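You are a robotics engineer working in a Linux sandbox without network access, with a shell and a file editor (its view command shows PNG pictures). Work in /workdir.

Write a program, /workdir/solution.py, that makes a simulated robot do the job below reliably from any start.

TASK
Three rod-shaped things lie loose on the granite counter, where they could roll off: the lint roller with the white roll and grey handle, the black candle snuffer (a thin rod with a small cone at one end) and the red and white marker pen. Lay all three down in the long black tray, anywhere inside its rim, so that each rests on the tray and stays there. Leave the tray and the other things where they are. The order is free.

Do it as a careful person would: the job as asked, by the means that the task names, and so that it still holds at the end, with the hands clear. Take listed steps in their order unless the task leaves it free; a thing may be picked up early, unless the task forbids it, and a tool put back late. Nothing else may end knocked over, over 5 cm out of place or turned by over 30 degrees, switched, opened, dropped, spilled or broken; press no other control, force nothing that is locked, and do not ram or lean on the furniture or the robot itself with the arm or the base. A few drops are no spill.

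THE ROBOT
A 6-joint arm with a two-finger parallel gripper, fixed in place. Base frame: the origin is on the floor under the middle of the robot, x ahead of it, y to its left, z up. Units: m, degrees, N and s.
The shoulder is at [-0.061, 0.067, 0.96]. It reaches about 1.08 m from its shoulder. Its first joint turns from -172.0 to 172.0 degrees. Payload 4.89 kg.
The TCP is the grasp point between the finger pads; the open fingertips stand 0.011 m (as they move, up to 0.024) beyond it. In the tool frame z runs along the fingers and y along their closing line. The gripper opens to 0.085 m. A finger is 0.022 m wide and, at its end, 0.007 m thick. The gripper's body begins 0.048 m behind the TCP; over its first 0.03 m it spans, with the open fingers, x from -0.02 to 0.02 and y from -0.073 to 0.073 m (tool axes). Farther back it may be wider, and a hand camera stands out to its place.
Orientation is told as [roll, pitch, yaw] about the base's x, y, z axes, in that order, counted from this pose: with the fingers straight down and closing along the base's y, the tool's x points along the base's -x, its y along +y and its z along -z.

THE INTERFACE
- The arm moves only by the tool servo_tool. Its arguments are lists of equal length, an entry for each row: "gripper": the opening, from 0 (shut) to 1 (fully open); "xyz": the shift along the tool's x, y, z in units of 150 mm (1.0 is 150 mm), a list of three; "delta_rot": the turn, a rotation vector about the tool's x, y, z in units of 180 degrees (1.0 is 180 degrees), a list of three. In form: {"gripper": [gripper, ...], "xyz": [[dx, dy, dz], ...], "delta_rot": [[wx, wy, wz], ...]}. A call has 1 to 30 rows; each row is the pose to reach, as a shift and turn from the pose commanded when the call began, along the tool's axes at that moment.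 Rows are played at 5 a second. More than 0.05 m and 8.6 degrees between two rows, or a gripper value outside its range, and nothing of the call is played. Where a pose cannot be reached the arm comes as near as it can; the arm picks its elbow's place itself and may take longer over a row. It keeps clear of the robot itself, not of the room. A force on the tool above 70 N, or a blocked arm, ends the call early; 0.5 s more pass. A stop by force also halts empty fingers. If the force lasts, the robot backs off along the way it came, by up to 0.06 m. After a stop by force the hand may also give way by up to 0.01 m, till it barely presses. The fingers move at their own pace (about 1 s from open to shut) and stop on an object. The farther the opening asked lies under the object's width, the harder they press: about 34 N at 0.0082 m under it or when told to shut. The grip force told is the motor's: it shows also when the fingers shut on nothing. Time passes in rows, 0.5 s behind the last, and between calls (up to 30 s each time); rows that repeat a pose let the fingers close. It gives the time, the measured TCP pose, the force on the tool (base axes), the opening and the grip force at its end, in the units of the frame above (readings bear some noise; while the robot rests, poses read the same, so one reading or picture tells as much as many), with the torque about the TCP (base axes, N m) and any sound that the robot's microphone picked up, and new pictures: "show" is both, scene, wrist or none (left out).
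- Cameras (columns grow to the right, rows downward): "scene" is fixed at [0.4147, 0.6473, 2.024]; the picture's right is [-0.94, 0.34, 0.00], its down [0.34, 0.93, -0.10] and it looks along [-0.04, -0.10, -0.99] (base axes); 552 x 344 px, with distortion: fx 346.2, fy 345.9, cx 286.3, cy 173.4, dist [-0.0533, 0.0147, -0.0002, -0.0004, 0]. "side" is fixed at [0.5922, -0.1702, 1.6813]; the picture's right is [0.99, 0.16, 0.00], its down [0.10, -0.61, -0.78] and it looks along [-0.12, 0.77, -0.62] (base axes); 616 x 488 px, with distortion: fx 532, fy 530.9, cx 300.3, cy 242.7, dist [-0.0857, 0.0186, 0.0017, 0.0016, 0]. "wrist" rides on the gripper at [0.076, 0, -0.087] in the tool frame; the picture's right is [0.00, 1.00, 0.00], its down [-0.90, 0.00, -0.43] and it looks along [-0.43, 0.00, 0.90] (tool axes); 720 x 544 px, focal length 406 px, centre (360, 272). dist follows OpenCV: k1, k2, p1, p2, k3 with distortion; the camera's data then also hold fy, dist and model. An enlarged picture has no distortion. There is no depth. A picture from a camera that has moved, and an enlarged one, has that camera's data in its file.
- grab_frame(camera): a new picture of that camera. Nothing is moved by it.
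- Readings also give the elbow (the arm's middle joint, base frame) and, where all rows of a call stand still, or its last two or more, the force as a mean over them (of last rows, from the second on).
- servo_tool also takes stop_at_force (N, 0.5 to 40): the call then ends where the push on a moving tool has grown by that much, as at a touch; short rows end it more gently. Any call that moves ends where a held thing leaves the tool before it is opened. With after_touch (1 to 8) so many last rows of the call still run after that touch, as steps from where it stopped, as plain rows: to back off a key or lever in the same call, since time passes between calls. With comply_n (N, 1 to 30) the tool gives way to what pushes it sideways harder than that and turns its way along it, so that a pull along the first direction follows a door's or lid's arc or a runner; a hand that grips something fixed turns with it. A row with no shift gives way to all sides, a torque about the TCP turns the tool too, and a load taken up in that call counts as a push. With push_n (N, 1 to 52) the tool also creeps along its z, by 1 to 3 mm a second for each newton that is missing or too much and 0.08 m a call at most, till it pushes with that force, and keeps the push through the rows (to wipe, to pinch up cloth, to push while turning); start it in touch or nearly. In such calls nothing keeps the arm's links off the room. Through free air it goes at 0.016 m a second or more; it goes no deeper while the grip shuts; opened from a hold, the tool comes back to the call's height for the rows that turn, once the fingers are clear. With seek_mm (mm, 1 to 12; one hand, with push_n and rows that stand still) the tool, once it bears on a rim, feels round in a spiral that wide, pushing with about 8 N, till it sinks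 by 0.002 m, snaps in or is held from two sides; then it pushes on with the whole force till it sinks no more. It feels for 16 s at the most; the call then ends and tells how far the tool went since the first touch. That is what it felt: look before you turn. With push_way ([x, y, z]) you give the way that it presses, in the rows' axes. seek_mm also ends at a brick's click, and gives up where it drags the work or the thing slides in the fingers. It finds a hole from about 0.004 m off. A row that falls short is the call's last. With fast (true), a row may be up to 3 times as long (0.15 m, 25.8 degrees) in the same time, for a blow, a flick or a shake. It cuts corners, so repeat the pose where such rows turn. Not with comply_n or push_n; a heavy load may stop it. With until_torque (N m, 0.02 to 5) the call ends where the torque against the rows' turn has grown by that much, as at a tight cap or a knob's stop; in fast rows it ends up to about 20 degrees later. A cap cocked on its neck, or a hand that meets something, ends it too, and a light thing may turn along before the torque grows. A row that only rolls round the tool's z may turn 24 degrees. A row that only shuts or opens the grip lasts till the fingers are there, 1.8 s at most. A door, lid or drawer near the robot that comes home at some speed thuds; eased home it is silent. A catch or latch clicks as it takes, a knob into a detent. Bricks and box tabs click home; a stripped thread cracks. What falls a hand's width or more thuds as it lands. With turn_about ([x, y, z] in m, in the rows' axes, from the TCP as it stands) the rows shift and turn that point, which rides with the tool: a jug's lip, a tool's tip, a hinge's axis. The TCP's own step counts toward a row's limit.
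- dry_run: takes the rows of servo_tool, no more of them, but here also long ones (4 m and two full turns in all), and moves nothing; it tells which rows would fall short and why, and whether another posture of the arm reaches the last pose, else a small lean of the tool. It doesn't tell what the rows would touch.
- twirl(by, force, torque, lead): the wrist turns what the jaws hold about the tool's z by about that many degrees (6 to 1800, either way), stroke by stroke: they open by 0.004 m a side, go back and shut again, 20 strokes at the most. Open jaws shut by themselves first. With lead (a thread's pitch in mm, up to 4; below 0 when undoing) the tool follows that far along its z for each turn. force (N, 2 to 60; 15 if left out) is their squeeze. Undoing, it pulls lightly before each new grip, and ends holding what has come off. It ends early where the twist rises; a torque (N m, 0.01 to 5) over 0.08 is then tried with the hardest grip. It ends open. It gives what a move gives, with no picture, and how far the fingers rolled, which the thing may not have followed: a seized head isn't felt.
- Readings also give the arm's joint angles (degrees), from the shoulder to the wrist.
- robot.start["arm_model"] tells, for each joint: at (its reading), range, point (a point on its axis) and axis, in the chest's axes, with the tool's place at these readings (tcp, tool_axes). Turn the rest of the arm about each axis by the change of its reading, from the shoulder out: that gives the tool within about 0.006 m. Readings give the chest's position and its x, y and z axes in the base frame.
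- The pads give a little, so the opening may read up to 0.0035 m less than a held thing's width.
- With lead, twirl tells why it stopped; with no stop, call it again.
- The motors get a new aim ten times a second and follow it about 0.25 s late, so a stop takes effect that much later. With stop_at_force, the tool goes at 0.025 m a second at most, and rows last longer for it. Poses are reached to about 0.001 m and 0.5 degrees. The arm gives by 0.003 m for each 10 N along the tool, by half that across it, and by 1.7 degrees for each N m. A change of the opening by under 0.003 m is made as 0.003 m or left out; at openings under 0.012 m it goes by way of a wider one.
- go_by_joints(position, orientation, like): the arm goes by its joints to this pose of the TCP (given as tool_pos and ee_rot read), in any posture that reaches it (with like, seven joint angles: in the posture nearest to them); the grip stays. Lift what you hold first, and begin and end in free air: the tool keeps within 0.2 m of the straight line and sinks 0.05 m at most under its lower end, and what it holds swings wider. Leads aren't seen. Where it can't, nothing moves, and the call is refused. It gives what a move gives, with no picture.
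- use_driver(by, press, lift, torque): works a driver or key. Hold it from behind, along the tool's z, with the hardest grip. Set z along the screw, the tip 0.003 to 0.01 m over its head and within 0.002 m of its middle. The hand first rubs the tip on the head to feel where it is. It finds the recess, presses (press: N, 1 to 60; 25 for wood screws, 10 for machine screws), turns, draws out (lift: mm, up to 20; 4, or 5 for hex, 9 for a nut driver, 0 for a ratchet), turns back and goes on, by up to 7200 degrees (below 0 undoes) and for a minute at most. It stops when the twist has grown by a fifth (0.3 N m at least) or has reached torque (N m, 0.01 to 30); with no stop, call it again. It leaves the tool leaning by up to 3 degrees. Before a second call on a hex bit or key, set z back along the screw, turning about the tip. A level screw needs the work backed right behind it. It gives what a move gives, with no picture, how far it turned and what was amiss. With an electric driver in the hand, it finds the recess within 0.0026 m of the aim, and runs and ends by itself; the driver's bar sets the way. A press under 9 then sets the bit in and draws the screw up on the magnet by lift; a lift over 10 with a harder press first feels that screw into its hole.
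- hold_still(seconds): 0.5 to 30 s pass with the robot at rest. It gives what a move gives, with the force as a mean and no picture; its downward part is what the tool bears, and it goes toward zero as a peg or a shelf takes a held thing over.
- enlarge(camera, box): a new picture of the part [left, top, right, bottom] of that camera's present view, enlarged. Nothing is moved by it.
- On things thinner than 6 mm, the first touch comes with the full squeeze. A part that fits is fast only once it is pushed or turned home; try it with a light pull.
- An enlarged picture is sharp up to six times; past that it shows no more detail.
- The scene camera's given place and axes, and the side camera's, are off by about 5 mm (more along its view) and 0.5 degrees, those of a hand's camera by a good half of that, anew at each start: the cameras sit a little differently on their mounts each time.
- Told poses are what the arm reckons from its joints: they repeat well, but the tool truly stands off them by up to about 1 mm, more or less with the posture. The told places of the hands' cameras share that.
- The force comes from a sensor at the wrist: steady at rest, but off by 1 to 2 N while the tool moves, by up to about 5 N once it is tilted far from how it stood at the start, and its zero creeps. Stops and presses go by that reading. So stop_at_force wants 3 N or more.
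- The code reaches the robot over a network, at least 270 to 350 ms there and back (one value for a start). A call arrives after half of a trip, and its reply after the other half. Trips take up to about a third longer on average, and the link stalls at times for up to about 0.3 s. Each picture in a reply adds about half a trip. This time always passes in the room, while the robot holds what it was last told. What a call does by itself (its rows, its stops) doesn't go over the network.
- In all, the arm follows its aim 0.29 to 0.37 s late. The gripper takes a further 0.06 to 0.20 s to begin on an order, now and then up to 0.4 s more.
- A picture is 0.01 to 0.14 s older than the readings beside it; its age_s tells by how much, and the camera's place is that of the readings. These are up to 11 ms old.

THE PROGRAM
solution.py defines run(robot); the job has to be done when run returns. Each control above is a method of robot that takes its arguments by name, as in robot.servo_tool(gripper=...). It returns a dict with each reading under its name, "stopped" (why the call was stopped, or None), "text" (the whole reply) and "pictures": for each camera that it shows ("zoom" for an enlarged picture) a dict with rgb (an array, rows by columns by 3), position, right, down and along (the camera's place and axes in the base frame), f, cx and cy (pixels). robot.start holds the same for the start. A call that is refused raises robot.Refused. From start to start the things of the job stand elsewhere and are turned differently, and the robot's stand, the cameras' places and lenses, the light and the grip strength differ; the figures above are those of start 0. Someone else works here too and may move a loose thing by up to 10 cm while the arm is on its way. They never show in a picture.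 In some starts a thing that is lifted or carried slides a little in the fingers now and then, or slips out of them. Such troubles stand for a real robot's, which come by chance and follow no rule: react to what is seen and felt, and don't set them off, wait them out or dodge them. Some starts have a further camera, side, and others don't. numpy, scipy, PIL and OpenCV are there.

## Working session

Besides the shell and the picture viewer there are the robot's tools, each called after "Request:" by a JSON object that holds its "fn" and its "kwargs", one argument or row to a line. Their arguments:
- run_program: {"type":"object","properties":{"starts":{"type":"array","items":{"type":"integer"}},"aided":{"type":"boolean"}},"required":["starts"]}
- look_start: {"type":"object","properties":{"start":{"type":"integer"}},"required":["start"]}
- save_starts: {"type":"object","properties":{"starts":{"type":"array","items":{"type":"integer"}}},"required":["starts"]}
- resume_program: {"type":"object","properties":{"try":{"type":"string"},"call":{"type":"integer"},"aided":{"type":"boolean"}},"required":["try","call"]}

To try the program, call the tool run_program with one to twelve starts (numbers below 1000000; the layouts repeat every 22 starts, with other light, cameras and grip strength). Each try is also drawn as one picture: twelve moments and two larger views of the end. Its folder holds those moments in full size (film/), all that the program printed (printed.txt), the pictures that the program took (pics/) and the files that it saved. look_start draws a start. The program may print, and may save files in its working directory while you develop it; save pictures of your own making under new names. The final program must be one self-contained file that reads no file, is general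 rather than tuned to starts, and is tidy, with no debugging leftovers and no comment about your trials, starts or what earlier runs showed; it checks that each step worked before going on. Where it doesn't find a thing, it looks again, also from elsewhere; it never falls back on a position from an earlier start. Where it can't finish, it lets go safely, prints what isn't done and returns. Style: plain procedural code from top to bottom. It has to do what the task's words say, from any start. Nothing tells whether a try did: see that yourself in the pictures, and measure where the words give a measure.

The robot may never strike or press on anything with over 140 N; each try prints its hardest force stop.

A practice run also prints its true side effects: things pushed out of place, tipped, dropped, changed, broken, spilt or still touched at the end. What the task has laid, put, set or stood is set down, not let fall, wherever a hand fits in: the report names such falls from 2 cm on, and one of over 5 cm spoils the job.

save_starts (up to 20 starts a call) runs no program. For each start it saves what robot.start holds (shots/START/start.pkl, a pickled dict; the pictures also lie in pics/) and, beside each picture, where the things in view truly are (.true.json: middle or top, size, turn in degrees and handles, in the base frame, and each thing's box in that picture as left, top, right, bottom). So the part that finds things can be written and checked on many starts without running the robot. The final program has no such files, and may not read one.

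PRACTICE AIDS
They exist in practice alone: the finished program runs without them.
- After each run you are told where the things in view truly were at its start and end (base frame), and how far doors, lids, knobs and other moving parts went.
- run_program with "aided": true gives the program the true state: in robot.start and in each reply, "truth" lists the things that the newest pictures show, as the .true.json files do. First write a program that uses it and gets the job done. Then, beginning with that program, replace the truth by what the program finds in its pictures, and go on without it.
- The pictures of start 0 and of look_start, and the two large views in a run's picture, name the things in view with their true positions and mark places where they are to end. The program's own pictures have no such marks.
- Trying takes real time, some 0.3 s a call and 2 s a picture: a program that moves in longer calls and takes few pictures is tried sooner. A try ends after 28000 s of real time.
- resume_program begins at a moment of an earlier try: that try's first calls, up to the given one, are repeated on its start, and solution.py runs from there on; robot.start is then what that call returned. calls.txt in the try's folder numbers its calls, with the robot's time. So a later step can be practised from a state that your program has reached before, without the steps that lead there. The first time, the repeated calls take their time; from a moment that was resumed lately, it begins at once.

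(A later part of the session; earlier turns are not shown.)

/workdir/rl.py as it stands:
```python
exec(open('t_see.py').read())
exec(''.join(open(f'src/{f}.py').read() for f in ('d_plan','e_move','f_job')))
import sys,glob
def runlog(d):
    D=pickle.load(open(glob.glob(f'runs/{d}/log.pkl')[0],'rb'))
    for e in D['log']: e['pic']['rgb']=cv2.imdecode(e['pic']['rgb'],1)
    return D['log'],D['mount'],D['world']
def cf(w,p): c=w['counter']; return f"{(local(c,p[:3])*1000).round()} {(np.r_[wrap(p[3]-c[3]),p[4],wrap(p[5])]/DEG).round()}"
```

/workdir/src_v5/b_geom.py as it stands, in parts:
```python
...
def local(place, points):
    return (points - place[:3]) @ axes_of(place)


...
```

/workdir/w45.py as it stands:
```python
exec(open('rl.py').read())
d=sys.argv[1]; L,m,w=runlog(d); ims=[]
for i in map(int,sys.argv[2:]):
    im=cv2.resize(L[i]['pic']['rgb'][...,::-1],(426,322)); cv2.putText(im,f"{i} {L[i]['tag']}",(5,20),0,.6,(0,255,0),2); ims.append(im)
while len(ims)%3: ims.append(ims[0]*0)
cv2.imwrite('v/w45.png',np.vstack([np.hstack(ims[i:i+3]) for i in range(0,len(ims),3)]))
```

View /workdir/runs/015_start51/film.png

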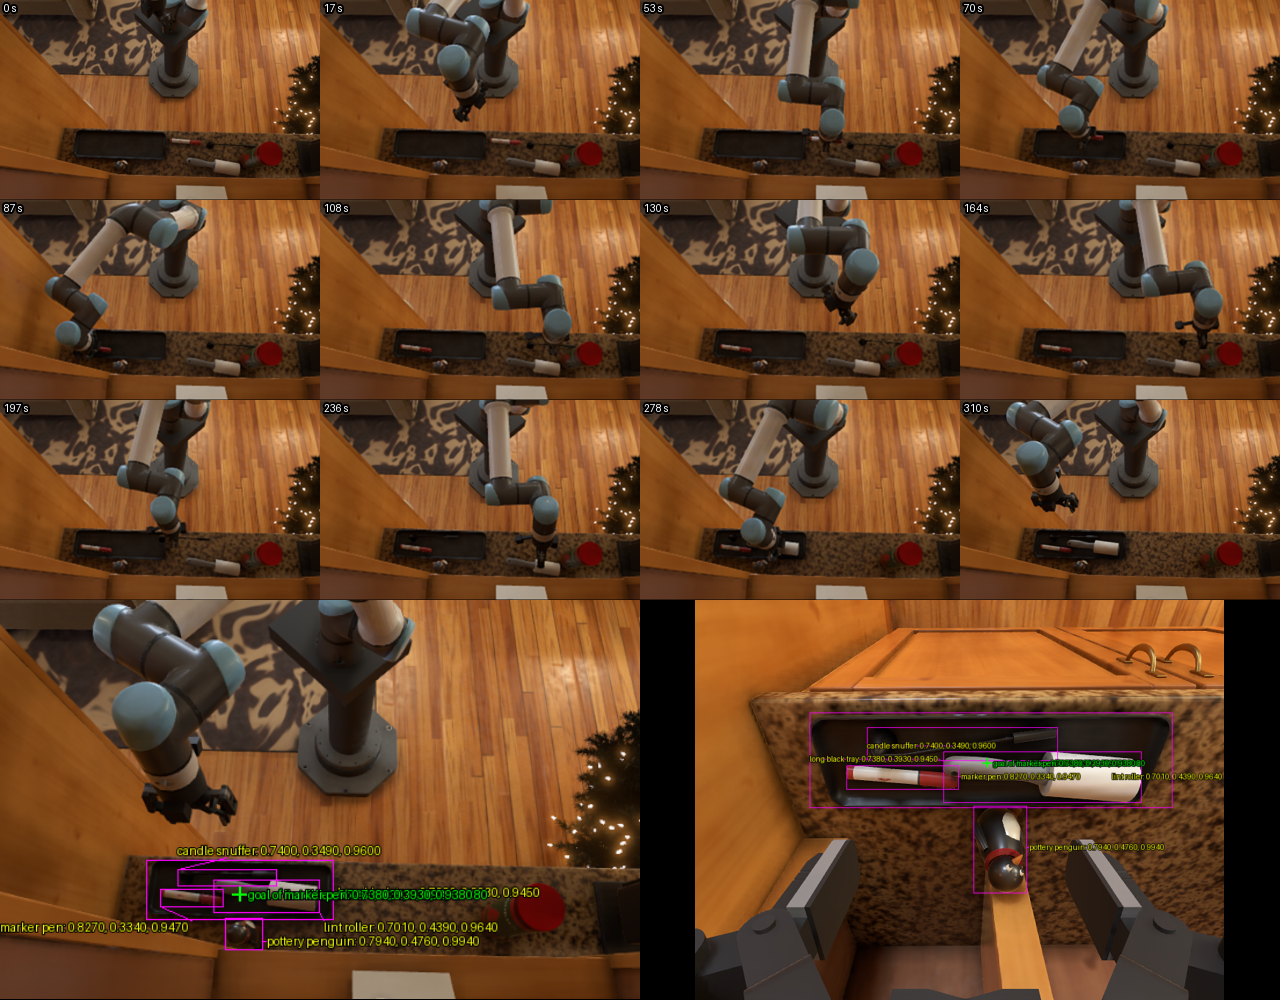

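Request:
{"fn": "run_program", "kwargs": {
  "starts": [52,53,54,55,56,57,58,59,60,61,62,63]
}}

```text
start 52: the program ran to its end; ended at 327 s after 170 calls; force stops 0; side effects: none; picture: runs/016_start52/film.png
truly, at the start (base frame, m): candle snuffer middle [0.353, 0.693, 0.956], turned -45.0 degrees; black tray top [0.704, 0.357, 0.938], turned -45.0 degrees; lint roller middle [0.524, 0.737, 0.96], turned 174.0 degrees; marker pen middle [0.503, 0.559, 0.943], turned -27.0 degrees; long black tray middle [0.704, 0.357, 0.945], turned -45.0 degrees; pottery penguin middle [0.76, 0.439, 0.994], turned -75.0 degrees; ceramic cottage middle [0.638, 0.705, 1.354], turned -45.0 degrees
truly, at the end (base frame, m): candle snuffer middle [0.771, 0.334, 0.96], turned -48.0 degrees; black tray top [0.704, 0.357, 0.938], turned -45.0 degrees; lint roller middle [0.665, 0.401, 0.964], turned 138.0 degrees; marker pen middle [0.766, 0.27, 0.947], turned -39.0 degrees; long black tray middle [0.704, 0.357, 0.945], turned -45.0 degrees; pottery penguin middle [0.76, 0.439, 0.994], turned -75.0 degrees
The marker pen lies in the tray.
The candle snuffer lies in the tray.
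The lint roller lies in the tray.

start 53: the program ran to its end; ended at 324 s after 166 calls; force stops 0; side effects: none; picture: runs/016_start53/film.png
truly, at the start (base frame, m): candle snuffer middle [0.36, 0.687, 0.956], turned -45.0 degrees; black tray top [0.711, 0.35, 0.938], turned -45.0 degrees; lint roller middle [0.519, 0.626, 0.96], turned 46.0 degrees; marker pen middle [0.576, 0.577, 0.943], turned 26.0 degrees; cookie tin lid middle [0.35, 0.781, 1.155], turned -45.0 degrees; tall cookie tin middle [0.35, 0.781, 1.048], turned -45.0 degrees
truly, at the end (base frame, m): candle snuffer middle [0.778, 0.328, 0.96], turned -48.0 degrees; black tray top [0.711, 0.35, 0.938], turned -45.0 degrees; lint roller middle [0.67, 0.392, 0.964], turned 138.0 degrees; marker pen middle [0.772, 0.264, 0.946], turned -39.0 degrees; long black tray middle [0.711, 0.35, 0.945], turned -45.0 degrees; pottery penguin middle [0.767, 0.432, 0.994], turned -75.0 degrees
The marker pen lies in the tray.
The candle snuffer lies in the tray.
The lint roller lies in the tray.

start 54: the program ran to its end; ended at 329 s after 165 calls; force stops 0; side effects: none; picture: runs/016_start54/film.png
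truly, at the start (base frame, m): candle snuffer middle [0.417, 0.7, 0.956], turned -45.0 degrees; black tray top [0.768, 0.364, 0.938], turned -45.0 degrees; lint roller middle [0.564, 0.726, 0.96], turned 177.0 degrees; marker pen middle [0.536, 0.545, 0.943], turned -52.0 degrees; left stocking holder middle [0.838, -0.137, 0.893], turned -45.0 degrees
truly, at the end (base frame, m): candle snuffer middle [0.836, 0.342, 0.96], turned -48.0 degrees; black tray top [0.768, 0.364, 0.938], turned -45.0 degrees; lint roller middle [0.726, 0.402, 0.964], turned 139.0 degrees; marker pen middle [0.83, 0.277, 0.946], turned -38.0 degrees; long black tray middle [0.768, 0.364, 0.945], turned -45.0 degrees; pottery penguin middle [0.824, 0.446, 0.994], turned -75.0 degrees
The marker pen lies in the tray.
The candle snuffer lies in the tray.
The lint roller lies in the tray.

start 55: the program ran to its end; ended at 297 s after 160 calls; force stops 0; side effects: none; picture: runs/016_start55/film.png
truly, at the start (base frame, m): candle snuffer middle [0.507, 0.662, 0.956], turned -127.0 degrees; black tray top [0.822, 0.309, 0.938], turned -45.0 degrees; lint roller middle [0.718, 0.652, 0.96], turned -132.0 degrees; marker pen middle [0.596, 0.496, 0.943], turned -173.0 degrees
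truly, at the end (base frame, m): candle snuffer middle [0.825, 0.265, 0.96], turned -42.0 degrees; black tray top [0.822, 0.309, 0.938], turned -45.0 degrees; lint roller middle [0.786, 0.353, 0.964], turned 132.0 degrees; marker pen middle [0.912, 0.249, 0.947], turned 132.0 degrees; long black tray middle [0.822, 0.309, 0.945], turned -45.0 degrees; pottery penguin middle [0.878, 0.392, 0.994], turned -75.0 degrees
The marker pen lies in the tray.
The candle snuffer lies in the tray.
The lint roller lies in the tray.

start 56: the program ran to its end; ended at 491 s after 236 calls; force stops 0; side effects: none; picture: runs/016_start56/film.png
truly, at the start (base frame, m): candle snuffer middle [0.298, 0.717, 0.956], turned -37.0 degrees; black tray top [0.632, 0.429, 0.938], turned -45.0 degrees; lint roller middle [0.424, 0.778, 0.96], turned -45.0 degrees; marker pen middle [0.466, 0.623, 0.943], turned 45.0 degrees; long black tray middle [0.632, 0.429, 0.945], turned -45.0 degrees
truly, at the end (base frame, m): candle snuffer middle [0.7, 0.406, 0.96], turned -48.0 degrees; black tray top [0.632, 0.428, 0.938], turned -45.0 degrees; lint roller middle [0.592, 0.469, 0.964], turned 138.0 degrees; marker pen middle [0.694, 0.34, 0.947], turned -39.0 degrees; long black tray middle [0.632, 0.428, 0.945], turned -45.0 degrees; pottery penguin middle [0.688, 0.511, 0.994], turned -75.0 degrees
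The marker pen lies in the tray.
The candle snuffer lies in the tray.
The lint roller lies in the tray.

start 57: the program ran to its end; ended at 310 s after 167 calls; force stops 0; side effects: none; picture: runs/016_start57/film.png
truly, at the start (base frame, m): candle snuffer middle [0.373, 0.708, 0.956], turned -49.0 degrees; black tray top [0.689, 0.442, 0.938], turned -45.0 degrees; lint roller middle [0.478, 0.785, 0.96], turned -31.0 degrees; marker pen middle [0.523, 0.636, 0.943], turned 45.0 degrees
truly, at the end (base frame, m): candle snuffer middle [0.758, 0.418, 0.96], turned -48.0 degrees; black tray top [0.689, 0.442, 0.938], turned -45.0 degrees; lint roller middle [0.647, 0.482, 0.964], turned 138.0 degrees; marker pen middle [0.751, 0.355, 0.947], turned -39.0 degrees; long black tray middle [0.689, 0.442, 0.945], turned -45.0 degrees; pottery penguin middle [0.746, 0.524, 0.994], turned -75.0 degrees
The marker pen lies in the tray.
The candle snuffer lies in the tray.
The lint roller lies in the tray.

start 58: the program ran to its end; ended at 280 s after 152 calls; force stops 0; side effects: none; picture: runs/016_start58/film.png
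truly, at the start (base frame, m): candle snuffer middle [0.453, 0.664, 0.956], turned -27.0 degrees; black tray top [0.743, 0.388, 0.938], turned -45.0 degrees; lint roller middle [0.584, 0.744, 0.96], turned -50.0 degrees; marker pen middle [0.577, 0.583, 0.943], turned 45.0 degrees; long black tray middle [0.743, 0.388, 0.945], turned -45.0 degrees; pottery penguin middle [0.799, 0.47, 0.994], turned -75.0 degrees
truly, at the end (base frame, m): candle snuffer middle [0.767, 0.323, 0.96], turned -42.0 degrees; black tray top [0.743, 0.388, 0.938], turned -45.0 degrees; lint roller middle [0.702, 0.429, 0.964], turned 132.0 degrees; marker pen middle [0.83, 0.327, 0.947], turned -51.0 degrees; long black tray middle [0.743, 0.388, 0.945], turned -45.0 degrees; pottery penguin middle [0.799, 0.47, 0.994], turned -75.0 degrees
The marker pen lies in the tray.
The candle snuffer lies in the tray.
The lint roller lies in the tray.

start 59: the program ran to its end; ended at 328 s after 169 calls; force stops 0; side effects: none; picture: runs/016_start59/film.png
truly, at the start (base frame, m): candle snuffer middle [0.428, 0.76, 0.956], turned -45.0 degrees; black tray top [0.779, 0.423, 0.938], turned -45.0 degrees; lint roller middle [0.582, 0.783, 0.96], turned -46.0 degrees; marker pen middle [0.572, 0.623, 0.943], turned -85.0 degrees
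truly, at the end (base frame, m): candle snuffer middle [0.805, 0.358, 0.96], turned -42.0 degrees; black tray top [0.779, 0.423, 0.938], turned -45.0 degrees; lint roller middle [0.741, 0.466, 0.964], turned 132.0 degrees; marker pen middle [0.865, 0.361, 0.947], turned -51.0 degrees; long black tray middle [0.779, 0.423, 0.945], turned -45.0 degrees; pottery penguin middle [0.836, 0.505, 0.994], turned -75.0 degrees
The marker pen lies in the tray.
The candle snuffer lies in the tray.
The lint roller lies in the tray.

start 60: the program ran to its end; ended at 301 s after 148 calls; force stops 0; side effects: none; picture: runs/016_start60/film.png
truly, at the start (base frame, m): candle snuffer middle [0.476, 0.739, 0.956], turned -34.0 degrees; black tray top [0.751, 0.451, 0.938], turned -45.0 degrees; lint roller middle [0.543, 0.801, 0.96], turned -45.0 degrees; marker pen middle [0.585, 0.646, 0.943], turned 45.0 degrees
truly, at the end (base frame, m): candle snuffer middle [0.774, 0.386, 0.96], turned -42.0 degrees; black tray top [0.751, 0.451, 0.938], turned -45.0 degrees; lint roller middle [0.711, 0.494, 0.964], turned 131.0 degrees; marker pen middle [0.837, 0.391, 0.947], turned -51.0 degrees; long black tray middle [0.751, 0.451, 0.945], turned -45.0 degrees; pottery penguin middle [0.807, 0.534, 0.994], turned -75.0 degrees
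The marker pen lies in the tray.
The candle snuffer lies in the tray.
The lint roller lies in the tray.

start 61: the program ran to its end; ended at 257 s after 139 calls; force stops 0; side effects: none; picture: runs/016_start61/film.png
truly, at the start (base frame, m): candle snuffer middle [0.327, 0.719, 0.956], turned -45.0 degrees; black tray top [0.678, 0.383, 0.938], turned -45.0 degrees; lint roller middle [0.587, 0.683, 0.96], turned 155.0 degrees; marker pen middle [0.449, 0.562, 0.943], turned 144.0 degrees; long black tray middle [0.678, 0.383, 0.945], turned -45.0 degrees
truly, at the end (base frame, m): candle snuffer middle [0.745, 0.362, 0.96], turned -48.0 degrees; black tray top [0.678, 0.383, 0.938], turned -45.0 degrees; lint roller middle [0.639, 0.426, 0.964], turned 138.0 degrees; marker pen middle [0.741, 0.299, 0.947], turned 141.0 degrees; long black tray middle [0.678, 0.383, 0.945], turned -45.0 degrees; pottery penguin middle [0.734, 0.465, 0.994], turned -75.0 degrees
The marker pen lies in the tray.
The candle snuffer lies in the tray.
The lint roller lies in the tray.

start 62: the program ran to its end; ended at 312 s after 165 calls; force stops 0; side effects: none; picture: runs/016_start62/film.png
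truly, at the start (base frame, m): candle snuffer middle [0.311, 0.736, 0.956], turned -45.0 degrees; black tray top [0.662, 0.399, 0.938], turned -45.0 degrees; lint roller middle [0.453, 0.658, 0.96], turned 43.0 degrees; marker pen middle [0.496, 0.593, 0.943], turned 45.0 degrees; long black tray middle [0.662, 0.399, 0.945], turned -45.0 degrees; pottery penguin middle [0.717, 0.482, 0.994], turned -75.0 degrees
truly, at the end (base frame, m): candle snuffer middle [0.706, 0.4, 0.96], turned -48.0 degrees; black tray top [0.662, 0.399, 0.938], turned -45.0 degrees; lint roller middle [0.618, 0.438, 0.964], turned 141.0 degrees; marker pen middle [0.723, 0.314, 0.947], turned -39.0 degrees; long black tray middle [0.662, 0.399, 0.945], turned -45.0 degrees; pottery penguin middle [0.717, 0.482, 0.994], turned -75.0 degrees
The marker pen lies in the tray.
The candle snuffer lies in the tray.
The lint roller lies in the tray.

start 63: the program ran to its end; ended at 288 s after 161 calls; force stops 0; side effects: none; picture: runs/016_start63/film.png
truly, at the start (base frame, m): candle snuffer middle [0.399, 0.789, 0.956], turned -45.0 degrees; black tray top [0.75, 0.453, 0.938], turned -45.0 degrees; lint roller middle [0.542, 0.802, 0.96], turned -45.0 degrees; marker pen middle [0.623, 0.678, 0.943], turned 58.0 degrees
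truly, at the end (base frame, m): candle snuffer middle [0.816, 0.429, 0.96], turned -49.0 degrees; black tray top [0.75, 0.453, 0.938], turned -45.0 degrees; lint roller middle [0.711, 0.494, 0.964], turned 138.0 degrees; marker pen middle [0.812, 0.364, 0.947], turned -39.0 degrees; long black tray middle [0.75, 0.453, 0.945], turned -45.0 degrees; pottery penguin middle [0.805, 0.535, 0.994], turned -75.0 degrees
The marker pen lies in the tray.
The candle snuffer lies in the tray.
The lint roller lies in the tray.
```

```bash
cd /workdir; python summ.py 016 | cut -c1-260
```

```text
== runs/016_start52
  [49.1] unchanged marker pen -> False pic 6 cook 0.20/0.20 peng 0.20/0.20 tray 0.27/0.27 mark 0.07/0.41 
 [56.4] take  -> False 
   surveys 3 min scores {'cook': 0.54, 'peng': 0.37, 'tray': 0.6, 'mark': 0.7, 'cand': 0.62, 'lint': 0.71} margins 0.05 0.08
== runs/016_start53
  [48.5] unchanged marker pen -> False pic 6 cook 0.20/0.20 peng 0.20/0.20 tray 0.29/0.30 mark 0.09/0.43 
 [55.5] take  -> False 
   surveys 3 min scores {'cook': 0.47, 'peng': 0.41, 'tray': 0.65, 'mark': 0.75, 'cand': 0.65, 'lint': 0.7} margins 0.05 0.11
== runs/016_start54
  [47.8] unchanged marker pen -> False pic 6 cook 0.20/0.20 peng 0.20/0.20 tray 0.20/0.27 mark 0.05/0.37 
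 [55.6] take  -> False 
      stopped: stopped in row 9: the force on the tool changed by as much a [0.6, 0.1, 0.8] short by [ 0.0002  0.0004 -0.0016]
   set down off by 0.0094   [299.7] set_down  
  [306.0] unchanged lint roller -> False pic 68 cook 0.20/0.20 peng 0.36/0.37 tray 0.44/0.44 mark 0.20/0.24 cand 0.36/0.38 lint 0.29/0.49 
   surveys 3 min scores {'cook': 0.48, 'peng': 0.37, 'tray': 0.61, 'mark': 0.71, 'cand': 0.62, 'lint': 0.67} margins 0.01 0.07
== runs/016_start55
   surveys 2 min scores {'cook': 0.59, 'peng': 0.35, 'tray': 0.61, 'mark': 0.64, 'cand': 0.55, 'lint': 0.59} margins 0.06 0.07
== runs/016_start56
  [118.7] unchanged candle snuffer -> False pic 25 cook 0.21/0.21 peng 0.20/0.20 tray 0.20/0.20 mark 0.20/0.20 cand 0.12/0.29 
 [126.1] take  -> False 
      stopped: stopped in row 5: the held thing left the tool; the commande [-0.2, -0.1, 0.1] short by [-0.0002  0.0003  0.0001]
      SAG 0.048342499189674704
      SAG 0.06572413836260005
      stopped: stopped in row 6: the held thing left the tool; the commande [0.5, 0.3, 0.0] short by [ 0.0002 -0.0005 -0.0002]
  [354.4] put_back  -> None 
 [412.3] survey  -> pics 78-88 cook [-291.  123.    0.] [0. 0. 0.]; peng [253. 175.   0.] [0. 0. 0.]; tray [270.  76.   0.] [0. 0. 0.]; mark [376.  57.  13.] [6. 0. 0.]; cand [333. 106.  32.] [ -3. -13.   0.]; lint [140.  82.  42.] [-118.   -5.    0.] scores c
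   surveys 5 min scores {'cook': 0.44, 'peng': 0.37, 'tray': 0.54, 'mark': 0.71, 'cand': 0.62, 'lint': 0.58} margins 0.04 0.13
== runs/016_start57
  [176.6] unchanged lint roller -> False pic 44 cook 0.20/0.20 peng 0.20/0.23 tray 0.27/0.29 mark 0.20/0.20 cand 0.20/0.26 lint 0.08/0.61 
 [176.6] take  -> False 
   surveys 3 min scores {'cook': 0.47, 'peng': 0.42, 'tray': 0.63, 'mark': 0.73, 'cand': 0.64, 'lint': 0.74} margins 0.03 0.28
== runs/016_start58
   surveys 2 min scores {'cook': 0.43, 'peng': 0.38, 'tray': 0.61, 'mark': 0.63, 'cand': 0.58, 'lint': 0.68} margins 0.01 0.05
== runs/016_start59
  [118.9] unchanged candle snuffer -> False pic 25 cook 0.21/0.23 peng 0.20/0.20 tray 0.20/0.20 mark 0.20/0.20 cand 0.10/0.33 
 [126.2] take  -> False 
   surveys 3 min scores {'cook': 0.44, 'peng': 0.41, 'tray': 0.64, 'mark': 0.62, 'cand': 0.62, 'lint': 0.73} margins 0.05 0.07
== runs/016_start60
   surveys 2 min scores {'cook': 0.5, 'peng': 0.43, 'tray': 0.63, 'mark': 0.68, 'cand': 0.63, 'lint': 0.76} margins 0.06 0.06
== runs/016_start61
   surveys 2 min scores {'cook': 0.45, 'peng': 0.39, 'tray': 0.6, 'mark': 0.63, 'cand': 0.63, 'lint': 0.69} margins 0.03 0.04
== runs/016_start62
      stopped: stopped in row 16: the force on the tool changed by as much  [-1.3, 1.0, 0.7] short by [ 0.0026  0.0031 -0.0305]
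 [123.8] take  -> False 
   surveys 3 min scores {'cook': 0.45, 'peng': 0.38, 'tray': 0.6, 'mark': 0.73, 'cand': 0.62, 'lint': 0.68} margins 0.06 0.10
== runs/016_start63
   surveys 2 min scores {'cook': 0.47, 'peng': 0.41, 'tray': 0.6, 'mark': 0.71, 'cand': 0.63, 'lint': 0.71} margins 0.05 0.05
```

```bash
cd /workdir && grep -n "" runs/016_start56/trace.txt | awk -F: '/SAG 0.048/{s=$1} {a[NR]=$0} END{for(i=s-12;i<s+22;i++) print a[i]}' | sed 's/ n [0-9]* dx . dz . turn//' | cut -c1-290
```

```text
65:  [286.5] unchanged candle snuffer -> True pic 59 cook 0.20/0.20 peng 0.32/0.32 tray 0.48/0.49 mark 0.58/0.58 cand 0.55/0.55 lint 0.20/0.20 | gap 0.0851 F [0.2, 0.0, 0.0] z 1.0622 cpu 0.5
66: [286.5] lay  -> True | gap 0.0851 F [0.2, 0.0, 0.0] z 1.0622 cpu 3.5
67: [286.5] next_plan  -> lint roller c=2.8 grip [ 0.03    3.1416 -0.1222  0.      0.0017] gap 0.071 pose [ 0.4461  0.7559  0.9612  2.3559 -0.1222  0.    ] slot [-0.0581  0.    ] h 0.041 | gap 0.0851 F [0.2, 0.0, 0.0] z 1.0622 cpu 0.3
68:  [296.7] unchanged lint roller -> True pic 60 cook 0.34/0.34 peng 0.20/0.20 tray 0.20/0.27 mark 0.20/0.20 cand 0.20/0.20 lint 0.46/0.46 | gap 0.0851 F [0.5, -0.6, -0.2] z 1.0509 cpu 0.5
69:  [304.9] unchanged lint roller -> True pic 61 cook 0.20/0.20 peng 0.20/0.20 tray 0.20/0.22 mark 0.20/0.20 cand 0.20/0.20 lint 0.33/0.33 | gap 0.0711 F [0.5, 0.0, 0.4] z 0.9619 cpu 0.5
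70:  [308.0] unchanged lint roller -> True pic 62 cook 0.20/0.24 peng 0.20/0.20 tray 0.20/0.23 mark 0.20/0.20 cand 0.20/0.20 lint 0.34/0.34 | gap 0.0517 F [0.7, -0.5, 0.4] z 0.9619 cpu 0.5
71: [308.0] take  -> True | gap 0.0517 F [0.7, -0.5, 0.4] z 0.9619 cpu 1.8
72:        leg pic 64 lint 0.70/0.69 
73:        leg pic 65 lint 0.55/0.55 
74:        leg pic 66 lint 0.66/0.37 
75:        leg pic 67 lint 0.62/0.58 
76:        leg pic 68 lint 0.47/-0.02 SLID [  1.0956   3.4697 -32.9215] [  0.0945 -17.4196  -0.0143]
77:      SAG 0.048342499189674704
78:        leg pic 69 lint 0.46/-0.00 SLID [  0.4103   3.4496 -33.003 ] [  0.061  -16.9008  -0.009 ]
79:        leg pic 70 lint 0.44/0.03 SLID [  1.1825   3.6917 -32.9034] [ -0.0773 -16.8664   0.0113]
80:        leg pic 71 lint 0.38/0.02 SLID [  1.9567   3.0642 -32.4305] [  0.056  -16.5441  -0.0082]
81:        leg pic 72 lint 0.41/0.04 SLID [  1.5606   1.6287 -33.2236] [  0.604  -17.1543  -0.0922]
82:        leg pic 73 lint 0.39/0.03 SLID [  0.9555   0.8482 -35.9518] [  2.3936 -26.2449  -0.5539]
83:      SAG 0.06572413836260005
84:        leg pic 74 lint 0.39/0.03 SLID [  2.3487   1.3375 -33.5685] [  0.7813 -17.8473  -0.1213]
85:        leg pic 75 lint 0.30/0.04 
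86:        leg pic 76 lint 0.36/0.06 SLID [ -2.8258  -2.998  -24.9347] [ 0.639  -7.5926 -0.0402]
87:        leg pic 77 lint 0.35/-0.03 SLID [ -0.4669  -0.8172 -29.947 ] [  0.4341 -11.516   -0.0438]
88:      stopped: stopped in row 6: the held thing left the tool; the commande [0.5, 0.3, 0.0] short by [ 0.0002 -0.0005 -0.0002]
89:  [352.6] carry  -> False | gap 0.0388 F [0.5, 0.3, 0.0] z 1.0778 cpu 4.3
90:   [354.4] carry  -> False | gap 0.0 F [0.2, -0.3, -0.8] z 1.0927 cpu 0.0
91:  [354.4] put_back  -> None | gap 0.0 F [0.2, -0.3, -0.8] z 1.0927 cpu 0.0
92: [361.8] lay  -> False | gap 0.0851 F [0.4, 0.0, -0.6] z 1.1827 cpu 4.3
93: [412.3] survey  -> pics 78-88 cook [-291.  123.    0.] [0. 0. 0.]; peng [253. 175.   0.] [0. 0. 0.]; tray [270.  76.   0.] [0. 0. 0.]; mark [376.  57.  13.] [6. 0. 0.]; cand [333. 106.  32.] [ -3. -13.   0.]; lint [140.  82.  42.] [-118.   -5.    0.] scores cook 0.47 peng 0.38 tray 0.5
94: [412.3] next_plan  -> lint roller c=2.8 grip [0.03   3.1416 0.     0.     0.0017] gap 0.071 pose [0.5181 0.5171 0.9802 0.2852 0.     0.    ] slot [-0.0581  0.    ] h 0.022 | gap 0.0851 F [0.8, -0.8, 0.3] z 1.1434 cpu 0.4
95:  [422.0] unchanged lint roller -> True pic 88 cook 0.20/0.20 peng 0.29/0.29 tray 0.45/0.44 mark 0.41/0.41 cand 0.30/0.38 lint 0.44/0.44 | gap 0.0851 F [0.2, -0.3, 0.4] z 1.0704 cpu 0.5
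96:  [430.1] unchanged lint roller -> True pic 89 cook 0.20/0.20 peng 0.20/0.23 tray 0.36/0.36 mark 0.20/0.28 cand 0.27/0.33 lint 0.32/0.31 | gap 0.0711 F [0.1, -0.4, 0.6] z 0.9802 cpu 0.5
97:  [433.2] unchanged lint roller -> True pic 90 cook 0.20/0.20 peng 0.20/0.23 tray 0.36/0.36 mark 0.20/0.28 cand 0.20/0.33 lint 0.30/0.30 | gap 0.0513 F [0.6, -0.4, 0.3] z 0.9805 cpu 0.5
98: [433.2] take  -> True | gap 0.0513 F [0.6, -0.4, 0.3] z 0.9805 cpu 1.8
```

```bash
cd /workdir && python w45.py 016_start56 67 68 69 73 74 75 76 77 78; python - <<'E'
exec(open('rl.py').read())
L,m,w=runlog('016_start56')
for i in range(63,78): print(i,L[i]['pose'], local(w['counter'],L[i]['pose'][:3]), round(L[i]['gap'],4))
E
```

```text
63 [ 0.446  0.756  0.962  2.356 -0.127  0.002] [-0.094  0.173  0.028] 0.0517
64 [ 0.446  0.756  1.001  2.356 -0.119 -0.002] [-0.094  0.173  0.067] 0.0517
65 [ 0.462  0.723  1.002  2.356 -0.119 -0.002] [-0.06   0.161  0.068] 0.0517
66 [ 0.477  0.69   1.002  2.356 -0.127  0.002] [-0.026  0.148  0.068] 0.0517
67 [ 0.492  0.656  1.001  2.356 -0.12  -0.004] [0.009 0.135 0.067] 0.0517
68 [ 0.508  0.624  1.004  2.351 -0.129 -0.002] [0.043 0.124 0.07 ] 0.0502
69 [ 0.509  0.624  1.024  2.351 -0.126 -0.002] [0.044 0.124 0.09 ] 0.0502
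70 [ 0.508  0.624  1.051  2.351 -0.126 -0.002] [0.043 0.124 0.117] 0.0502
71 [ 0.508  0.613  1.05   2.013 -0.119  0.002] [0.051 0.117 0.116] 0.0502
72 [ 0.509  0.603  1.051  1.663 -0.099  0.002] [0.059 0.11  0.117] 0.0502
73 [ 0.509  0.593  1.05   1.328 -0.087 -0.002] [0.066 0.103 0.116] 0.0502
74 [ 0.509  0.593  1.078  1.328 -0.087 -0.002] [0.066 0.103 0.144] 0.0502
75 [ 0.51   0.581  1.078  1.03  -0.075  0.   ] [0.075 0.095 0.144] 0.0502
76 [ 0.51   0.57   1.078  0.738 -0.058 -0.003] [0.083 0.087 0.144] 0.0502
77 [ 0.511  0.558  1.077  0.443 -0.051 -0.   ] [0.091 0.08  0.143] 0.0502
```

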